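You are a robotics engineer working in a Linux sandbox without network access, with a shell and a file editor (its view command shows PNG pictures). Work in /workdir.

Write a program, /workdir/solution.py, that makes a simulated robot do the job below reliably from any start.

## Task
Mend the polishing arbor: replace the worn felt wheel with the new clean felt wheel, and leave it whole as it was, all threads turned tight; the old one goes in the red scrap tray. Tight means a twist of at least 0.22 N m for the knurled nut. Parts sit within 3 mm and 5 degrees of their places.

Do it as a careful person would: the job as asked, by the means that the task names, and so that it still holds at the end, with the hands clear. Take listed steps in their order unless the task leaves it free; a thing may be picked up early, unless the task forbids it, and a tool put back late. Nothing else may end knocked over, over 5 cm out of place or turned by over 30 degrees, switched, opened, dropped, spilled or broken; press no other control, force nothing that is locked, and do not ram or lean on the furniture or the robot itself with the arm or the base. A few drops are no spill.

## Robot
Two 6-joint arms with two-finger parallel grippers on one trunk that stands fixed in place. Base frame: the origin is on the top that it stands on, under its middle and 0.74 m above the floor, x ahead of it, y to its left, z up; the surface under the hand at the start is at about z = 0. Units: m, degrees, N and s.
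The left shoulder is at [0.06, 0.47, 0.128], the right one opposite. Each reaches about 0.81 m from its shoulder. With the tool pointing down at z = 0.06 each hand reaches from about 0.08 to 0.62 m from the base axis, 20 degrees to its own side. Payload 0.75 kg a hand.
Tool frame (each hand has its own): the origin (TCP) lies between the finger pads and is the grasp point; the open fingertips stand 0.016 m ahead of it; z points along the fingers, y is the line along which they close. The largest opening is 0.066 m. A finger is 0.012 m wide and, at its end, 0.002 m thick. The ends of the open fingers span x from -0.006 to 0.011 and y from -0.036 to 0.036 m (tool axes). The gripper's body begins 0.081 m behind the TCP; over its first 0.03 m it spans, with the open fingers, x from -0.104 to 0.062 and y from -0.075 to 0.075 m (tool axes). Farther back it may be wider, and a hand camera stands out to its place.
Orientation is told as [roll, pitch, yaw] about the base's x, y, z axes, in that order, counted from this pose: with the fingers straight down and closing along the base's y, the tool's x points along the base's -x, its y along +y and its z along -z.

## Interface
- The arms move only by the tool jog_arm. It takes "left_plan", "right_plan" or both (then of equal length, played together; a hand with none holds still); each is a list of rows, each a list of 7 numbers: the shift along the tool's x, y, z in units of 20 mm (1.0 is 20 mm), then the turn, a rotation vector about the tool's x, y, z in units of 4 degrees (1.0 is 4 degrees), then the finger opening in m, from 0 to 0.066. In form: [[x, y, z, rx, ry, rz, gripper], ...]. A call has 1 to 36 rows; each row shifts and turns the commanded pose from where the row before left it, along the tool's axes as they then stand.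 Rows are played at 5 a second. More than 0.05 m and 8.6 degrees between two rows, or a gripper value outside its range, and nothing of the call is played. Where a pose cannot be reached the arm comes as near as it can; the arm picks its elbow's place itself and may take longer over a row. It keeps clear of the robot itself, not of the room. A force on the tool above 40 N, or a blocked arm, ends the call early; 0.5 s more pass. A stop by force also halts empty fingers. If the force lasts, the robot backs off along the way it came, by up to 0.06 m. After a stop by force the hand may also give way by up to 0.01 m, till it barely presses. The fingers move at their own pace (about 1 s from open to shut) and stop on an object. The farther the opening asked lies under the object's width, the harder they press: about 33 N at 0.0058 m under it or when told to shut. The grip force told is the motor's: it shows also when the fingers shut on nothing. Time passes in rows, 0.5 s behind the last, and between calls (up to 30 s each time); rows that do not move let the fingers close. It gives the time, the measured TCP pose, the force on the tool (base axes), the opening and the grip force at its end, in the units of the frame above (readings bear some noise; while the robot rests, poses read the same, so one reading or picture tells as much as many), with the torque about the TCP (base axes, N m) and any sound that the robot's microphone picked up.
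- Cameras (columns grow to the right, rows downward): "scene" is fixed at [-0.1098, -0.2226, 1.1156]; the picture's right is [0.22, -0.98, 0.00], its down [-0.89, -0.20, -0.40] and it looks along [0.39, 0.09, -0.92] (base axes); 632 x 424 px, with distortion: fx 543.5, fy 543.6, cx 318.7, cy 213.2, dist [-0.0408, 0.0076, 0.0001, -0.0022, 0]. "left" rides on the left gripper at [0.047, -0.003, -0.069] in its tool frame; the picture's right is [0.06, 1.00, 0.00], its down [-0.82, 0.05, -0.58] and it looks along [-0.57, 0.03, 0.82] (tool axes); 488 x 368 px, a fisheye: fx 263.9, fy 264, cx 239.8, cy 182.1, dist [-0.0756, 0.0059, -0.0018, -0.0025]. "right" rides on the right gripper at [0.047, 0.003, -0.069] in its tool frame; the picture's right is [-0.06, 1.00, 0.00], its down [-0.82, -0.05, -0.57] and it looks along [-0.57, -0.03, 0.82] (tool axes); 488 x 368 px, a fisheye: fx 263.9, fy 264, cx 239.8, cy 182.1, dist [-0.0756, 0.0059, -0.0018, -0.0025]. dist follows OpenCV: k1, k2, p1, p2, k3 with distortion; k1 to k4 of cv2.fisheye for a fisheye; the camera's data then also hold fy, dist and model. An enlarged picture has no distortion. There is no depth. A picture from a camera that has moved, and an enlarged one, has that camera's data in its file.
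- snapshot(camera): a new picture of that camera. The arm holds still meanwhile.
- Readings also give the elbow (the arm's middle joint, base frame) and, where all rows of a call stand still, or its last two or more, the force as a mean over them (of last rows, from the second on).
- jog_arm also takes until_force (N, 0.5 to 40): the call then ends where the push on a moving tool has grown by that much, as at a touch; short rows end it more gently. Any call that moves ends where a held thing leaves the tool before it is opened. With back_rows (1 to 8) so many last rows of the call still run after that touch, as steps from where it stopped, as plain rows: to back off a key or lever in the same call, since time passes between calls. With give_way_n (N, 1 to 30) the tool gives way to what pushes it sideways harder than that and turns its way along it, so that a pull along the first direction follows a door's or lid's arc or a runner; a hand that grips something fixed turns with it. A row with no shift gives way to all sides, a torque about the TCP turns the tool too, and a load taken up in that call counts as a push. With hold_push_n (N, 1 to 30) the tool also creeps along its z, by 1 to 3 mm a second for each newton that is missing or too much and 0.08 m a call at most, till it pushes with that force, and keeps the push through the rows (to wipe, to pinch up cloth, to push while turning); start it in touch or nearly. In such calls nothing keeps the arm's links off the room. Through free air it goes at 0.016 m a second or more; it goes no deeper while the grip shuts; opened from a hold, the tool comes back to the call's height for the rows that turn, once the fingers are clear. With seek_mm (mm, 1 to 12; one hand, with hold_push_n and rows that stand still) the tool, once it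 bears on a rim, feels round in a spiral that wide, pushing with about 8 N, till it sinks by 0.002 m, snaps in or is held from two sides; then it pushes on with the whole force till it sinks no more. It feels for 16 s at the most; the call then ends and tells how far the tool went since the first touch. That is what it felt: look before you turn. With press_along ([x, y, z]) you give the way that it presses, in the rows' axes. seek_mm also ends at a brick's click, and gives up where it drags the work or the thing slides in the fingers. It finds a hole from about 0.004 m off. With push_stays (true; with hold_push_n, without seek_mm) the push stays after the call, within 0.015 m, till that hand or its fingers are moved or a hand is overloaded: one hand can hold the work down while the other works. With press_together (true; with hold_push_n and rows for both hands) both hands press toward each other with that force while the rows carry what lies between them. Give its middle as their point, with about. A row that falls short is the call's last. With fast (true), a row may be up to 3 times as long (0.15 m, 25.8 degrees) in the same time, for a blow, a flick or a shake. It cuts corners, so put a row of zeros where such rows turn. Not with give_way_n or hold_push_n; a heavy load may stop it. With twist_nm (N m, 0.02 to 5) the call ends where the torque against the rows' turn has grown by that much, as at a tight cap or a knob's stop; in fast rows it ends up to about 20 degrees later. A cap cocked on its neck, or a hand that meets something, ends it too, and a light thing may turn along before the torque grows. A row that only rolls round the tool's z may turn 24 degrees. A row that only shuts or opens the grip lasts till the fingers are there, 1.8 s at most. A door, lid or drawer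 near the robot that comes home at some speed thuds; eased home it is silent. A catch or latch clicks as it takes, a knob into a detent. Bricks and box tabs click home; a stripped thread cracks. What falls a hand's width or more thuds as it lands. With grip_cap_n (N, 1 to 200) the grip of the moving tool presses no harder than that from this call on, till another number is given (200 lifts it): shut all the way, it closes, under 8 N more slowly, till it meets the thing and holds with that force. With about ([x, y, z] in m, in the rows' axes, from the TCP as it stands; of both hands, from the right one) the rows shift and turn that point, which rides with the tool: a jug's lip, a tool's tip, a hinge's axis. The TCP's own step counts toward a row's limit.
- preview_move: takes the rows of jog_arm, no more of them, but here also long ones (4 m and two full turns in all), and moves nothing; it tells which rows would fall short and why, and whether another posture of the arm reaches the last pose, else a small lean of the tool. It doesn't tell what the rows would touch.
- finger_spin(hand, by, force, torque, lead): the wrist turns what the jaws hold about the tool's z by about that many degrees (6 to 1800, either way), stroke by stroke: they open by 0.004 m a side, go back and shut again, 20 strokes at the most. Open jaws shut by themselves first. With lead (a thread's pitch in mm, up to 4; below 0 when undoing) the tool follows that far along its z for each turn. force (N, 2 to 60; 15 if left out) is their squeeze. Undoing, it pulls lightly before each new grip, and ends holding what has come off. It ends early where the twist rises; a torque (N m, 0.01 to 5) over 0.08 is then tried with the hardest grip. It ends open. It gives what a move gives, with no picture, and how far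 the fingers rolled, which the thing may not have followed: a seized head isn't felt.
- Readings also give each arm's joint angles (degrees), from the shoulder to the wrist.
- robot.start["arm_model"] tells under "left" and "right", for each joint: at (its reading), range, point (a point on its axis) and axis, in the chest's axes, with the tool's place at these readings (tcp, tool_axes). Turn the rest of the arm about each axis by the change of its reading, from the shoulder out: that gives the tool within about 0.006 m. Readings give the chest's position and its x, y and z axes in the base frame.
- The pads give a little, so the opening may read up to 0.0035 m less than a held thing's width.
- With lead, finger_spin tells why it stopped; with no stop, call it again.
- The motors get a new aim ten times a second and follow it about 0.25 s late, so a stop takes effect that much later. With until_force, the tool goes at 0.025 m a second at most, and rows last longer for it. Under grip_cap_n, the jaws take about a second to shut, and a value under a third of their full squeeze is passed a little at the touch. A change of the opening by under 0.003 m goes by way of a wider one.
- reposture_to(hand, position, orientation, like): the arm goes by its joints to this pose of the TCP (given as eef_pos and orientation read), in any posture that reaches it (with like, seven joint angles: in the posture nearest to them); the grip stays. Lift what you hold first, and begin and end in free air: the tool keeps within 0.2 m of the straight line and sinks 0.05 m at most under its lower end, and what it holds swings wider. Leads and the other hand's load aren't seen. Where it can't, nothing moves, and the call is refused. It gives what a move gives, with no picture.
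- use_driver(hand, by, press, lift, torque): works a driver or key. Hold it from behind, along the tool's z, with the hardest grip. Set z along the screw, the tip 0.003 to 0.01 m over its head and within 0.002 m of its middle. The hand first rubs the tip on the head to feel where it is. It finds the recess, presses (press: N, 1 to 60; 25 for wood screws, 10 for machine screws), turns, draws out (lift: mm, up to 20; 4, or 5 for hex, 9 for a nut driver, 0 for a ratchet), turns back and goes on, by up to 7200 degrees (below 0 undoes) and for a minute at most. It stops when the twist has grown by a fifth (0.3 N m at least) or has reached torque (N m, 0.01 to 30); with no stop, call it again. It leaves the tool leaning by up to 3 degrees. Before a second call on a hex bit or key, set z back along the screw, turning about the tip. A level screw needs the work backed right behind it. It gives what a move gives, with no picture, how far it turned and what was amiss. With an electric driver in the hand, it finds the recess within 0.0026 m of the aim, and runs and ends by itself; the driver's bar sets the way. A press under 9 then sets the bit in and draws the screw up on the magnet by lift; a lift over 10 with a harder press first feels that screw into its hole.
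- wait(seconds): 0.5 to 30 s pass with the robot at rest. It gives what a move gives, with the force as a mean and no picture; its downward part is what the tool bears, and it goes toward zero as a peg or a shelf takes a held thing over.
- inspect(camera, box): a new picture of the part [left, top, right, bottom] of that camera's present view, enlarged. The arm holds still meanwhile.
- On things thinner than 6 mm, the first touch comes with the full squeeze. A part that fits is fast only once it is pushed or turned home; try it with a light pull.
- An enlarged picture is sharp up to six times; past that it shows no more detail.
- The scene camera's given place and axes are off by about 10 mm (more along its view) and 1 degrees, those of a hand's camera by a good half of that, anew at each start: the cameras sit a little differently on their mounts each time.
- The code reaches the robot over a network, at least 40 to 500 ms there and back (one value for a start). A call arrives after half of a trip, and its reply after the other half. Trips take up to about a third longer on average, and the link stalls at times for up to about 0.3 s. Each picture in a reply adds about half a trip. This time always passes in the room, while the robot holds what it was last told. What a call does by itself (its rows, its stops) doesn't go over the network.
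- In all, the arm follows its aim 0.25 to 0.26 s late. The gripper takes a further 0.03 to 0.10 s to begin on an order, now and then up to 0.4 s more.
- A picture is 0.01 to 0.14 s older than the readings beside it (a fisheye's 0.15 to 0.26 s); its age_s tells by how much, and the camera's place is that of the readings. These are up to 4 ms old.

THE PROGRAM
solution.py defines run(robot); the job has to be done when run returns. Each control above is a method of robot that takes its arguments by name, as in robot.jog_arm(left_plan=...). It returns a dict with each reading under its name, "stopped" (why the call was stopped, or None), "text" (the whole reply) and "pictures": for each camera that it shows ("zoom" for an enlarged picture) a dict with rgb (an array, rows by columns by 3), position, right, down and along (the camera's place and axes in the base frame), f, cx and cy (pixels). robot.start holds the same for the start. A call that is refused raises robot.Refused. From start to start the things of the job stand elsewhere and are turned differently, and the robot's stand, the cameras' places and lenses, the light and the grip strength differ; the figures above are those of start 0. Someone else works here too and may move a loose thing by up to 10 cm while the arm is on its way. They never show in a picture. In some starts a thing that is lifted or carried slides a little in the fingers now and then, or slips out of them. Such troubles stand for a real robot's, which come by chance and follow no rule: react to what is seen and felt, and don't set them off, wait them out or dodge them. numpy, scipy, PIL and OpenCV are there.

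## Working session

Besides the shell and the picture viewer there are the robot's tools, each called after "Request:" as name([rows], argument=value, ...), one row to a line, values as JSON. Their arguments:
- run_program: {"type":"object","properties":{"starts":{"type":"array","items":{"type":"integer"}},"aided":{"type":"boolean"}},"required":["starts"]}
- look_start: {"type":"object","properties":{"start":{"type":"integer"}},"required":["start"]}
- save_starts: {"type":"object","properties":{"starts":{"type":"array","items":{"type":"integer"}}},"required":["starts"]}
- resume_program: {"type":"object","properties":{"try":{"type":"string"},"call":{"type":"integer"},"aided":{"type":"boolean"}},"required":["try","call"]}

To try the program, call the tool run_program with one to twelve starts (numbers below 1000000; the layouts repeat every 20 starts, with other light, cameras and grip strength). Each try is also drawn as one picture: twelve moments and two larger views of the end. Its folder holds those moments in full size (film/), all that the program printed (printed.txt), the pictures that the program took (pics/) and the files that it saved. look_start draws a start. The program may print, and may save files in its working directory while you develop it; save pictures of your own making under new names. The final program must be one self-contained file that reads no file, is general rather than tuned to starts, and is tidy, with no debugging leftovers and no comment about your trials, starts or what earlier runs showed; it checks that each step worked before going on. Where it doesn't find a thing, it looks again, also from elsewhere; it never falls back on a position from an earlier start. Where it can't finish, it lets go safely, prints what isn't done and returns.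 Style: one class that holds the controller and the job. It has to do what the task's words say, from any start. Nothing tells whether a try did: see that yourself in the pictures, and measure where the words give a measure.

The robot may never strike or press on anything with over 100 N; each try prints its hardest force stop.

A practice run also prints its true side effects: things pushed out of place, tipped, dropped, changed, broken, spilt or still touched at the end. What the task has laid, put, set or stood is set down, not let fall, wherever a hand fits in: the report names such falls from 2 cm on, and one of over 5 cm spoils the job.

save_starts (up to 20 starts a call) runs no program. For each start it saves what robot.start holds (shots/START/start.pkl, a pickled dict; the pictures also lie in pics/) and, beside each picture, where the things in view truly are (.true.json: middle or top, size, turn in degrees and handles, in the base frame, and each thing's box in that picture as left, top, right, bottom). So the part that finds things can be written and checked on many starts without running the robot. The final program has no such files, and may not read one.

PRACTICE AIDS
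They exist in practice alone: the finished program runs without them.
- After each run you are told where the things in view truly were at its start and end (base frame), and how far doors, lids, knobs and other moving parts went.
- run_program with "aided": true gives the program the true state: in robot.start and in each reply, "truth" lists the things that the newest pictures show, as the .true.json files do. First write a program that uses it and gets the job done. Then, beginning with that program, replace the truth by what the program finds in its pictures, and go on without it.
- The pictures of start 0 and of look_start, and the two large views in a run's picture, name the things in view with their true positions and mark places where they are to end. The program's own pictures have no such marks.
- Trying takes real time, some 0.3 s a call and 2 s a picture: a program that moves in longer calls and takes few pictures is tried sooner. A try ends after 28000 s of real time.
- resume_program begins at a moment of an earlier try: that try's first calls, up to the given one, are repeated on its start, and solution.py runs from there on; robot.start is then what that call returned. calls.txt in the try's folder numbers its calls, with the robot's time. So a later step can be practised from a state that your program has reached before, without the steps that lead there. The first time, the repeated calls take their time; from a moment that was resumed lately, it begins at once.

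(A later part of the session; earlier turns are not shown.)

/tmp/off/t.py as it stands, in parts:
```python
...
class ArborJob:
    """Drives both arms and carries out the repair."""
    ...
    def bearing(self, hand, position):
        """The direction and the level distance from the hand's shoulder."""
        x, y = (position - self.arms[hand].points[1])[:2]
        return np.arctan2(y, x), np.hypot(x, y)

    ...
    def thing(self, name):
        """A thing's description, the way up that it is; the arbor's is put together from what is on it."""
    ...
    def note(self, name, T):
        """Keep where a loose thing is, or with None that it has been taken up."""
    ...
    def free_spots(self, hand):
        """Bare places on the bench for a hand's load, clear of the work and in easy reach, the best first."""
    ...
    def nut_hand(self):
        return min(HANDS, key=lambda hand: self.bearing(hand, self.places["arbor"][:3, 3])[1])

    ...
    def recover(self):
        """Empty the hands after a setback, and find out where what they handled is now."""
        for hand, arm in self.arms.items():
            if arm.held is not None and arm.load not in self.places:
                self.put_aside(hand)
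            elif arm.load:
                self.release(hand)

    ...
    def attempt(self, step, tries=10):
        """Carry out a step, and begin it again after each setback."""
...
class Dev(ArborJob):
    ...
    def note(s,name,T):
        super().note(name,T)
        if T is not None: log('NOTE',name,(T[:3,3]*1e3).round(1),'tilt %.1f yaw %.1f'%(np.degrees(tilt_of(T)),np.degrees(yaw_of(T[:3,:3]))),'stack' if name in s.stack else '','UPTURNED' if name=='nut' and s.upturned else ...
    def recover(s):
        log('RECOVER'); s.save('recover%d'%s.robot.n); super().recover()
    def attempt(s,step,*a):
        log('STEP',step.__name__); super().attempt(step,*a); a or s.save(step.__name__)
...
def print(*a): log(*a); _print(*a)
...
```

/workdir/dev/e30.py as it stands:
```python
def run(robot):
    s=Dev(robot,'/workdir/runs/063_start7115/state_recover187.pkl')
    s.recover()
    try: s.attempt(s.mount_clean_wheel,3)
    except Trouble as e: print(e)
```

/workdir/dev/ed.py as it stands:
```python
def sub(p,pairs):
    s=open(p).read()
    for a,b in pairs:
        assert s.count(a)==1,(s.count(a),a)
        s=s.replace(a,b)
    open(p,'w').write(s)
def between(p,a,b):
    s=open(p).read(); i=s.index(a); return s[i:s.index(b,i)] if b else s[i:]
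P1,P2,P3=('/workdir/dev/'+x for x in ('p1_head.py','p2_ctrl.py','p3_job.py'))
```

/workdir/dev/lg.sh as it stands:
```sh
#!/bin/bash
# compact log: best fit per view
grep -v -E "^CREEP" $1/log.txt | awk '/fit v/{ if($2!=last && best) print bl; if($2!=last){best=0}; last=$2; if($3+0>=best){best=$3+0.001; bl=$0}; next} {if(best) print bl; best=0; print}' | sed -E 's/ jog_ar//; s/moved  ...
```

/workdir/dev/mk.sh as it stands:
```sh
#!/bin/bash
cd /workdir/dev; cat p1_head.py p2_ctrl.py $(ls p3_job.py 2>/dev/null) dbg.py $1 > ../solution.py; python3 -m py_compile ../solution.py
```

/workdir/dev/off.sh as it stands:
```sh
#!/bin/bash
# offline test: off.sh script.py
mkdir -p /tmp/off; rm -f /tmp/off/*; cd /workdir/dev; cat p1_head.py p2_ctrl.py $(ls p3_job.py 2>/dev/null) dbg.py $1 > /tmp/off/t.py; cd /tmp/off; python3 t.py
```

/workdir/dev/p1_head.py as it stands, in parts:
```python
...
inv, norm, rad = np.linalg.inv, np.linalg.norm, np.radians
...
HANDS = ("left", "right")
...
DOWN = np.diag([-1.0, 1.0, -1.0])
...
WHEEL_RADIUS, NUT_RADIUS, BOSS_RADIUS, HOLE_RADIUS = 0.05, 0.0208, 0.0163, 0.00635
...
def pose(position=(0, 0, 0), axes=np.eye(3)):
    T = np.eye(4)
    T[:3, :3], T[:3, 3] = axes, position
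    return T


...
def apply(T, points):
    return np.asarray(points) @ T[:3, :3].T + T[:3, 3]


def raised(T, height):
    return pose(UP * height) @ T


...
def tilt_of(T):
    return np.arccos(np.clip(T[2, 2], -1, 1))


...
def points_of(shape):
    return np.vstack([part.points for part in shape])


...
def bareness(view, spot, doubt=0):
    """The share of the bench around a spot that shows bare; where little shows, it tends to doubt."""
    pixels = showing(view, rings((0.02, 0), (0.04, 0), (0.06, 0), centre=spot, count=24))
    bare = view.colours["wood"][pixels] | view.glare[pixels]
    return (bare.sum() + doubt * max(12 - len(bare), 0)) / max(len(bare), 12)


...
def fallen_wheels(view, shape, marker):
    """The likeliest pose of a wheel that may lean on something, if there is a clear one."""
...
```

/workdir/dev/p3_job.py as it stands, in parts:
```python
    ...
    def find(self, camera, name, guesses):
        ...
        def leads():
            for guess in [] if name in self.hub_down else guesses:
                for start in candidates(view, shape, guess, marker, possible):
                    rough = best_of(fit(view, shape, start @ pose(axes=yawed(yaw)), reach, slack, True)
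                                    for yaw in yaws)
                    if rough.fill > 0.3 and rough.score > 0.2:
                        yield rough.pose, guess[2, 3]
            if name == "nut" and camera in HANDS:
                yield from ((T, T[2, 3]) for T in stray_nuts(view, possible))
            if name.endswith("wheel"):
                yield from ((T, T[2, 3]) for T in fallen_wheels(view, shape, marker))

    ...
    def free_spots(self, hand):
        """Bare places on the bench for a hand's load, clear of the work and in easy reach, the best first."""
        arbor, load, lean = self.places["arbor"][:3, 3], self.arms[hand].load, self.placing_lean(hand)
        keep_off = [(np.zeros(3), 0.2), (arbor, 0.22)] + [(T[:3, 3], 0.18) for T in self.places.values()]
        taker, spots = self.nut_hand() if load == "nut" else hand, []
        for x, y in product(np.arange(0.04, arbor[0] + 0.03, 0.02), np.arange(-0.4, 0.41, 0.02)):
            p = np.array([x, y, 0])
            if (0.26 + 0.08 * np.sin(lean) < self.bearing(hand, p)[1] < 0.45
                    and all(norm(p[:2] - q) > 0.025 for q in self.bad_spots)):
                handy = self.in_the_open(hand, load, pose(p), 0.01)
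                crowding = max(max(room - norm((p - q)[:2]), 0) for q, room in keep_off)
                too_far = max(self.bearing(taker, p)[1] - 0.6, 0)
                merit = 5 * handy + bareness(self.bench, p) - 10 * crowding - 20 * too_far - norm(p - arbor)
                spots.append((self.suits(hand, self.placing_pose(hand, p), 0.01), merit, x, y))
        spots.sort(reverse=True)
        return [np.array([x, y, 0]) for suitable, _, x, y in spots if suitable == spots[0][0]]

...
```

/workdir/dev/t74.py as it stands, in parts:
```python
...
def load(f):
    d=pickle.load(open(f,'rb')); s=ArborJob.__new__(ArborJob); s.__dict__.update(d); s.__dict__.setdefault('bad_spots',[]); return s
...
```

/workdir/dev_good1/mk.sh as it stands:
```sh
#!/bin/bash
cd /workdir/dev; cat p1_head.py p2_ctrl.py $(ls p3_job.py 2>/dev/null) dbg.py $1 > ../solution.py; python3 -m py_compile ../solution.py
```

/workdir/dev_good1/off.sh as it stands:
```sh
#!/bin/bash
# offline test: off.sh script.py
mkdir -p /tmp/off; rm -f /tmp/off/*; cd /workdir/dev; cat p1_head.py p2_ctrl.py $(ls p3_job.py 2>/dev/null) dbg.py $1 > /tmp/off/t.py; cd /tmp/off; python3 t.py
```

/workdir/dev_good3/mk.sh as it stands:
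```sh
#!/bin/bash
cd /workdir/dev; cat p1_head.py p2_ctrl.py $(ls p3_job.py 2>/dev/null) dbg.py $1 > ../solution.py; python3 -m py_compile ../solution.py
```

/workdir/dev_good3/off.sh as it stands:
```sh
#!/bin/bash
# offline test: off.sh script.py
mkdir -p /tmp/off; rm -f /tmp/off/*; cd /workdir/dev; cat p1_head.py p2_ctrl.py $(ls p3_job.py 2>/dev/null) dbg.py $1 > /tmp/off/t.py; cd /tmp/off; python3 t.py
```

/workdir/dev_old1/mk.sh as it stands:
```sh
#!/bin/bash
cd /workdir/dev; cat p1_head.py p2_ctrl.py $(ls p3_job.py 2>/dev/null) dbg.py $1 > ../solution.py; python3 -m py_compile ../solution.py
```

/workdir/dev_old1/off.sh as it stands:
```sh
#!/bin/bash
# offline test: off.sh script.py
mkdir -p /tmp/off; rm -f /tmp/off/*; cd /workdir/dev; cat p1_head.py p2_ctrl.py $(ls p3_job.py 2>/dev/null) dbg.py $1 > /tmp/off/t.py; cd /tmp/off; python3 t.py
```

```bash
cd /workdir/dev; ls ../runs/066_start{0,1,2,4,5,9}/state_recover* | tr '\n' ' ' | sed 's#../runs/066_##g; s#state_recover##g'; cat > e32.py <<'EOF'
import glob
class Loud(Dev):
    def hand_over(s,name): print('HANDOVER'); super().hand_over(name)
    def pick(s,hand,name,axes):
        T=s.places[name]
        if name in s.hub_down or tilt_of(T)>rad(6): print('PICK',hand,name,'hub down' if name in s.hub_down else '',(T[:3,3]*1e3).round(),'tilt %.0f'%np.degrees(tilt_of(T)))
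        super().pick(hand,name,axes)
def run(robot):
    def gap(f):
        n=pickle.load(open(f,'rb'))['now']
        return abs(n['time']-robot.start['time'])*0.002+sum(norm(np.subtract(n[h+'_eef_pos'],robot.start[h+'_eef_pos'])) for h in HANDS)
    f=min(glob.glob('/workdir/runs/%s_*/state_recover*.pkl'%RUNS),key=gap); print(f,round(gap(f),4))
    s=Loud(robot,f); name=next(a.load for a in s.arms.values() if a.load)
    try:
        s.recover()
        s.attempt(s.scrap_worn_wheel if name=='worn wheel' else s.mount_clean_wheel,4)
    except (Trouble,Setback) as e: print('STOP',e)
RUNS='066'
EOF
./mk.sh e32.py
```

```text
start0/136.pkl start0/501.pkl start1/1214.pkl start1/138.pkl start1/557.pkl start1/900.pkl start2/152.pkl start2/245.pkl start4/143.pkl start4/213.pkl start4/316.pkl start5/105.pkl start5/137.pkl start5/221.pkl start5/317.pkl start9/1022.pkl start9/147.pkl start9/374.pkl start9/651.pkl start9/656.pkl start9/772.pkl start9/828.pkl start9/949.pkl 
```

Request:
resume_program(try="066_start0", call=136)

```text
start 0: the program ran to its end; ended at 217 s after 15 calls; force stops 0; side effects: felt worn was dropped, not set down; picture: runs/067_start0/film.png
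truly, at the start (base frame, m): clean felt wheel middle [0.128, 0.16, 0.022], turned -9.0 degrees; knurled nut middle [0.305, 0.12, 0.126], turned -90.0 degrees; worn felt wheel middle [0.305, 0.12, 0.095], turned -90.0 degrees; felt scrap top [0.31, -0.11, 0.004], turned -93.0 degrees; leaflet middle [0.537, 0.221, 0.133], turned -86.0 degrees
truly, at the end (base frame, m): clean felt wheel middle [0.128, 0.16, 0.022], turned -9.0 degrees; knurled nut middle [0.3, 0.36, 0.009], turned -77.0 degrees; worn felt wheel middle [0.382, 0.02, 0.022], turned 114.0 degrees; felt scrap top [0.31, -0.112, 0.004], turned -93.0 degrees; leaflet middle [0.537, 0.221, 0.133], turned -86.0 degrees; red scrap tray middle [0.31, -0.112, 0.015], turned -93.0 degrees
/workdir/runs/066_start0/state_recover136.pkl 0.0065
STOP the work is out of reach
```

Request:
resume_program(try="066_start1", call=138)

```text
start 1: the program ran to its end; ended at 340 s after 75 calls; force stops 0; side effects: none; picture: runs/068_start1/film.png
truly, at the start (base frame, m): clean felt wheel middle [0.343, 0.282, 0.022], turned 26.0 degrees; knurled nut middle [0.255, 0.07, 0.126], turned -90.0 degrees; worn felt wheel middle [0.255, 0.07, 0.095], turned -90.0 degrees; felt scrap top [0.26, -0.16, 0.004], turned -93.0 degrees; red scrap tray middle [0.26, -0.16, 0.015], turned -93.0 degrees; leaflet middle [0.549, 0.107, 0.133], turned -89.0 degrees
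truly, at the end (base frame, m): clean felt wheel middle [0.343, 0.282, 0.022], turned 26.0 degrees; knurled nut middle [0.029, 0.197, 0.009], turned -137.0 degrees; worn felt wheel middle [0.259, -0.16, 0.026], turned 127.0 degrees; felt scrap top [0.26, -0.161, 0.004], turned -93.0 degrees; red scrap tray middle [0.26, -0.161, 0.015], turned -93.0 degrees; leaflet middle [0.549, 0.107, 0.133], turned -89.0 degrees
/workdir/runs/066_start1/state_recover138.pkl 0.0139
PICK right worn wheel hub down [271. -40.   0.] tilt 0
```

Request:
resume_program(try="066_start4", call=213)

```text
start 4: the program ran to its end; ended at 547 s after 124 calls; force stops 0; side effects: none; picture: runs/069_start4/film.png
truly, at the start (base frame, m): clean felt wheel middle [0.318, 0.204, 0.022], turned -82.0 degrees; knurled nut middle [0.305, 0.02, 0.126], turned -90.0 degrees; worn felt wheel middle [0.305, 0.02, 0.095], turned -90.0 degrees; felt scrap top [0.31, -0.21, 0.004], turned -93.0 degrees; red scrap tray middle [0.31, -0.21, 0.015], turned -93.0 degrees; leaflet middle [0.567, 0.08, 0.133], turned -91.0 degrees
truly, at the end (base frame, m): clean felt wheel middle [0.305, 0.02, 0.095], turned -90.0 degrees; knurled nut middle [0.119, 0.16, 0.009], turned -134.0 degrees; worn felt wheel middle [0.31, -0.206, 0.026], turned -82.0 degrees; felt scrap top [0.311, -0.209, 0.004], turned -93.0 degrees; leaflet middle [0.567, 0.08, 0.133], turned -91.0 degrees; red scrap tray middle [0.311, -0.209, 0.015], turned -93.0 degrees
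/workdir/runs/066_start4/state_recover213.pkl 0.0209
PICK left clean wheel  [310.  76.  39.] tilt 51
Setback: the hand was stopped on its way.
PICK left clean wheel  [303.  77.  37.] tilt 50
```

Request:
resume_program(try="066_start5", call=221)

```text
start 5: the program ran to its end; ended at 574 s after 141 calls; force stops 0; side effects: none; picture: runs/070_start5/film.png
truly, at the start (base frame, m): clean felt wheel middle [0.23, 0.154, 0.022], turned -129.0 degrees; knurled nut middle [0.205, -0.03, 0.126], turned -90.0 degrees; worn felt wheel middle [0.205, -0.03, 0.095], turned -90.0 degrees; felt scrap top [0.21, -0.26, 0.004], turned -93.0 degrees; leaflet middle [0.46, 0.096, 0.133], turned -80.0 degrees; red scrap tray middle [0.21, -0.26, 0.015], turned -93.0 degrees
truly, at the end (base frame, m): clean felt wheel middle [0.065, -0.152, 0.032], turned -140.0 degrees; knurled nut middle [0.042, -0.199, 0.009], turned -76.0 degrees; worn felt wheel middle [0.205, -0.03, 0.095], turned -90.0 degrees; felt scrap top [0.21, -0.26, 0.004], turned -93.0 degrees; leaflet middle [0.46, 0.096, 0.133], turned -80.0 degrees; red scrap tray middle [0.21, -0.26, 0.015], turned -93.0 degrees
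/workdir/runs/066_start5/state_recover221.pkl 0.0205
HANDOVER
PICK left clean wheel hub down [222. 115.   0.] tilt 0
Setback: the hand's camera does not show the arbor.
Setback: the hand's camera does not show the arbor.
Setback: the hand's camera does not show the arbor.
Setback: the hand's camera does not show the arbor.
STOP there were too many setbacks
```

```bash
cd /workdir/runs; ../dev/lg.sh 067_start0 | tail -8; echo; ../dev/lg.sh 069_start4 | sed -n '/PICK/,$p' | head -40
```

```text
#146 213s l 2 [301.2 110.6 263.4] [5.5, -28.7, -62.0] F [0.0, -0.6, -4.4] M 0.01 g 0.0657 0.2 
 fit v148 0.10 hub:0.02 felt:0.17 fill 0.04 1.0 -0.4 -1.9 deg -3.3 1.6 -1.6
 fit v149 0.06 hub:0.07 felt:0.06 fill 0.01 -1.5 -2.1 -7.0 deg 0.8 -8.2 3.4
 fit v150 0.07 hub:0.01 felt:0.20 fill 0.01 -0.2 -1.3 -0.1 deg -3.7 0.6 -2.8
 fit v151 0.78 felt:0.78 fill 0.39 1.2 -0.6 -2.7 deg 1.0 -1.7 0.2
NOTE worn wheel [ 345.7 96.4 -101.7] tilt 6.0 yaw -87.9 
STEP scrap_worn_wheel
STOP the work is out of reach

PICK left clean wheel [310. 76. 39.] tilt 51
#225 386s l 3 [308.2 35.6 224.4] [1.8, -7.4, -59.9] F [-4.0, 5.9, -3.5] M 0.01 g 0.066 0.0 
#226 389s l 10 [314.6 113.7 192.2] [-33.8, -39.1, -44.6] F [7.5, -5.1, 0.5] M -0.24 g 0.066 0.1 
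#227 391s l 3 [314.6 113.6 137.2] [-34.1, -38.8, -44.2] F [0.5, 0.7, 2.7] M -0.11 g 0.066 0.1 
 fit v229 0.82 hub:0.78 felt:0.86 fill 0.87 -8.2 0.7 -1.9 deg 0.6 1.6 -1.8
NOTE clean wheel [301.7 76.9 36.6] tilt 50.4 yaw 90.1 
#230 395s l 2 [307.2 113.3 96. ] [-35.5, -37.0, -44.3] F [1.3, 0.0, 4.2] M -0.21 g 0.066 0.1 
 fit v232 0.85 hub:0.79 felt:0.89 fill 0.84 1.1 -0.2 -0.0 deg 0.0 -0.5 -0.7
NOTE clean wheel [302.8 76.6 36.6] tilt 50.4 yaw 90.1 
#233 399s l 2 [319.5 115.7 79.8] [-36.1, -38.6, -42.9] F [-0.2, 8.4, 19.5] M 0.03 g 0.0649 0.1 
Setback: the hand was stopped on its way.
RECOVER
== saved recover233 at call 233
PICK left clean wheel [303. 77. 37.] tilt 50
#234 400s l 3 [320. 115.7 79.4] [-36.1, -38.7, -42.7] F [-0.6, 7.4, 18.8] M 0.01 g 0.0649 0.0 
#235 402s l 3 [306.7 114.8 133.6] [-35.7, -36.3, -44.8] F [0.7, 0.1, -5.7] M 0.21 g 0.0659 0.1 
 fit v237 0.17 hub:0.01 felt:0.30 fill 0.29 6.3 9.5 16.8 deg -16.6 -10.3 20.8
 fit v238 0.89 hub:0.85 felt:0.91 fill 0.82 0.7 -1.5 -1.8 deg 0.2 -0.0 -0.1
 fit v239 0.86 hub:0.88 felt:0.85 fill 0.90 0.0 0.2 -0.3 deg -0.1 -0.2 0.0
NOTE clean wheel [319.2 75.9 34.5] tilt 50.2 yaw 109.8 
#240 408s l 2 [323.1 111.9 94. ] [-35.2, -36.6, -45.4] F [-4.1, 3.4, 2.0] M -0.24 g 0.0659 0.0 
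 fit v242 0.86 hub:0.83 felt:0.87 fill 0.84 0.7 -0.6 1.8 deg -0.1 0.4 0.1
NOTE clean wheel [319.9 75.2 36.3] tilt 50.3 yaw 109.7 
#243 412s l 2 [327.8 111.2 66.4] [-35.3, -37.3, -44.9] F [1.6, -0.9, 3.3] M -0.25 g 0.0659 0.1 
 fit v245 0.84 hub:0.85 felt:0.83 fill 0.70 -1.1 3.3 -0.0 deg 4.9 4.4 -3.5
NOTE clean wheel [327.4 76.8 33.8] tilt 46.5 yaw 122.1 
#246 415s l 2 [334.9 109.9 62.8] [-36.2, -29.4, -47.1] F [-7.0, 3.9, 1.3] M 0.14 g 0.0659 0.1 
#252 423s l 3 [339.1 110.9 65.1] [-36.0, -29.9, -46.9] F [4.2, -3.0, 0.2] M -0.05 g 0.0472 32.9 
#253 426s l 12 [336.5 110.8 129.7] [-35.9, -29.0, -47.1] F [-0.8, -0.7, -6.7] M 0.2 g 0.0472 32.3 
#254 429s l 3 [335. 110.9 182.4] [-36.2, -28.7, -47.1] F [0.2, -1.5, -6.7] M 0.15 g 0.0472 33.2 
#255 432s l 11 [264.3 299.3 193.8] [1.0, -1.9, -38.9] F [7.1, -4.6, 0.6] M -0.03 g 0.0472 32.6 
#256 434s l 5 [262.2 299.9 119.3] [1.5, -0.6, -38.9] F [0.2, -0.3, 3.4] M 0.01 g 0.0472 33.2 
 fit v259 0.91 hub:0.89 felt:0.92 fill 0.87 2.8 1.6 1.1 deg 1.8 -0.6 2.0
HOLD True clean wheel mm -1.2 3.1 -1.0 deg -1.8 0.6 -0.7 pos [ 0.4 1. 48. ]
#260 439s l 3 [259. 300.2 63.2] [1.6, -1.4, -38.9] F [0.9, -1.4, 2.3] M 0.0 g 0.0472 33.1 
LOWER clean wheel 12.9/4(0.3,-0.6) 9.7/2(-0.0,0.3) 7.7/3(-0.2,0.5) 4.5/2(0.3,-0.9) 1.4/2(0.3,-0.9) 0.4/10(0.0,-0.2)
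NOTE clean wheel [260.1 300. 1.7] tilt 1.3 yaw 140.3 
#268 449s l 3 [259.4 299.9 47.6] [1.1, -1.5, -39.3] F [-0.4, -0.4, -1.5] M -0.05 g 0.0659 0.0 
#269 451s l 5 [257.7 300.8 85.5] [1.0, -1.3, -39.2] F [-0.4, 0.4, -5.5] M 0.0 g 0.0659 0.1 
 fit v271 0.90 hub:0.85 felt:0.93 fill 0.82 -0.5 0.4 -1.1 deg -0.4 1.2 -0.3
```

View /workdir/runs/070_start5/film.png

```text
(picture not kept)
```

```bash
cd /workdir/dev; python3 - <<'EOF'
from ed import *
sub(P3,[
('yield from ((T, T[2, 3]) for T in fallen_wheels(view, shape, marker))',
 'yield from ((T, WHEEL_RADIUS * np.sin(tilt_of(T))) for T in fallen_wheels(view, shape, marker))'),
('''                too_far = max(self.bearing(taker, p)[1] - 0.6, 0)
                merit = 5 * handy + bareness(self.bench, p) - 10 * crowding - 20 * too_far - norm(p - arbor)
''','''                overlap = max(0, *(sizes[load] + sizes[name] + 0.01 - norm(p[:2] - T[:2, 3])
                                   for name, T in self.places.items()))
                too_far = max(self.bearing(taker, p)[1] - 0.6, 0)
                merit = (5 * handy + bareness(self.bench, p) - 10 * crowding - 300 * overlap - 20 * too_far
                         - norm(p - arbor))
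'''),
('''        taker, spots = self.nut_hand() if load == "nut" else hand, []
''','''        sizes = {name: abs(points_of(self.thing(name).shape)[:, :2]).max() for name in (load, *self.places)}
        taker, spots = self.nut_hand() if load == "nut" else hand, []
'''),
])
EOF
cat > t79.py <<'EOF'
import glob
files={}
for f in sorted(glob.glob('/workdir/runs/04[89]_*/state_remove_nut.pkl')+glob.glob('/workdir/runs/05[04]_*/state_remove_nut.pkl')+glob.glob('/workdir/runs/06[23]_*/state_remove_nut.pkl')):
    files[int(f.split('start')[1].split('/')[0])%20]=f
def load(f):
    d=pickle.load(open(f,'rb')); s=ArborJob.__new__(ArborJob); s.__dict__.update(d); s.bad_spots=[]; s.hub_down=set(); return s
for k in sorted(files):
    out=[]
    for h in HANDS:
        s=load(files[k]); s.note('worn wheel',raised(s.places['tray'],0.004)); n='clean wheel'
        s.arms[h].held=pose([0,0,0.048],DOWN); s.arms[h].load=n; s.note(n,None)
        sp=s.free_spots(h); seen=[]
        while sp and len(seen)<4: seen.append(sp[0]); sp=[p for p in sp if norm(p-seen[-1])>0.1]
        def clear(p):
            g=[norm(p[:2])-0.045]
            for o,T in s.places.items():
                hull=cv2.convexHull(apply(T,points_of(s.thing(o).shape))[:,:2].astype(np.float32)); g.append(-cv2.pointPolygonTest(hull,p[:2],True))
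            return (min(g)-0.05)*1e3
        out.append(h[0]+' '+' '.join('(%.0f,%.0f):%.0f'%(*(p[:2]*100),clear(p)) for p in seen))
    print(k,'nut',(s.places['nut'][:2,3]*100).round().astype(int),' | '.join(out))
EOF
./off.sh t79.py
```

```text
0 nut [30 36] l (4,20):109 (16,4):41 (22,26):25 (12,14):80 | r (14,-16):37 (24,-28):42 (4,-20):109 (32,-34):96
1 nut [ 8 20] l (26,30):101 (12,10):32 (18,22):29 (28,20):1 | r (8,-20):55 (14,-8):1 (28,-32):29 (4,-10):13
2 nut [ 14 -18] l (32,20):106 (12,16):105 (30,30):205 (32,40):306 | r (14,-4):51 (4,-16):31 (32,-40):3 (22,-14):-14
3 nut [20 22] l (32,36):113 (4,18):89 (14,8):59 (32,26):55 | r (14,-14):46 (6,-20):114 (32,-40):59 (14,-4):51
4 nut [14 18] l (30,32):142 (14,4):51 (24,24):46 (4,16):32 | r (14,-14):45 (6,-20):114 (32,-40):51 (14,-4):51
5 nut [  4 -20] l (12,18):91 (22,26):166 (22,16):66 (10,8):15 | r (6,-10):22 (12,-18):-38 (22,-16):-27 (22,-26):-126
6 nut [  8 -20] l (16,18):86 (24,24):138 (6,20):114 (12,8):33 | r (14,-16):-6 (12,-6):23 (4,-12):17 (28,-14):-20
7 nut [ 8 16] l (28,30):106 (20,24):47 (12,6):29 (4,20):-13 | r (8,-20):53 (28,-32):25 (14,-8):-2 (4,-10):13
8 nut [16 18] l (30,32):127 (14,4):51 (32,22):78 (4,16):52 | r (14,-14):45 (6,-20):114 (32,-40):49 (14,-4):51
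9 nut [14 18] l (30,28):119 (32,38):199 (14,4):50 (24,20):32 | r (14,-14):38 (6,-20):114 (32,-40):48 (14,-4):50
10 nut [  8 -20] l (16,18):90 (6,20):114 (26,30):202 (28,18):82 | r (10,-8):33 (18,-14):-19 (4,-16):-15 (28,-16):-35
11 nut [ 4 18] l (24,28):75 (14,22):19 (6,10):10 (4,20):-49 | r (4,-20):44 (24,-28):-8 (12,-4):-16 (4,-10):13
12 nut [16 18] l (32,28):117 (32,38):185 (14,4):51 (4,16):52 | r (14,-16):47 (4,-20):109 (34,-40):42 (14,-6):57
13 nut [12 20] l (28,32):129 (14,4):51 (24,22):30 (4,16):18 | r (12,-16):55 (30,-36):59 (16,-6):23 (24,-28):-17
14 nut [14 18] l (30,28):117 (32,38):197 (14,4):51 (24,20):29 | r (14,-14):42 (6,-20):114 (32,-40):53 (14,-4):51
15 nut [  4 -20] l (22,20):100 (4,20):109 (12,14):49 (22,10):0 | r (8,-10):20 (10,-20):-13 (20,-16):-36 (22,-26):-126
16 nut [ 14 -18] l (22,18):85 (32,20):101 (12,16):105 (26,28):181 | r (14,-4):51 (4,-16):30 (24,-18):29 (32,-24):-10
17 nut [ 4 18] l (28,26):110 (18,18):35 (12,6):30 (28,16):10 | r (8,-20):51 (14,-12):-3 (4,-10):13 (28,-32):-21
18 nut [ 4 18] l (28,30):155 (28,20):55 (16,16):32 (12,4):27 | r (12,-14):16 (4,-20):93 (12,-4):27 (28,-32):-27
19 nut [ 4 16] l (22,26):109 (16,18):30 (10,10):-3 (6,20):-27 | r (4,-20):42 (10,-10):-8 (22,-10):-29 (14,-22):-59
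```

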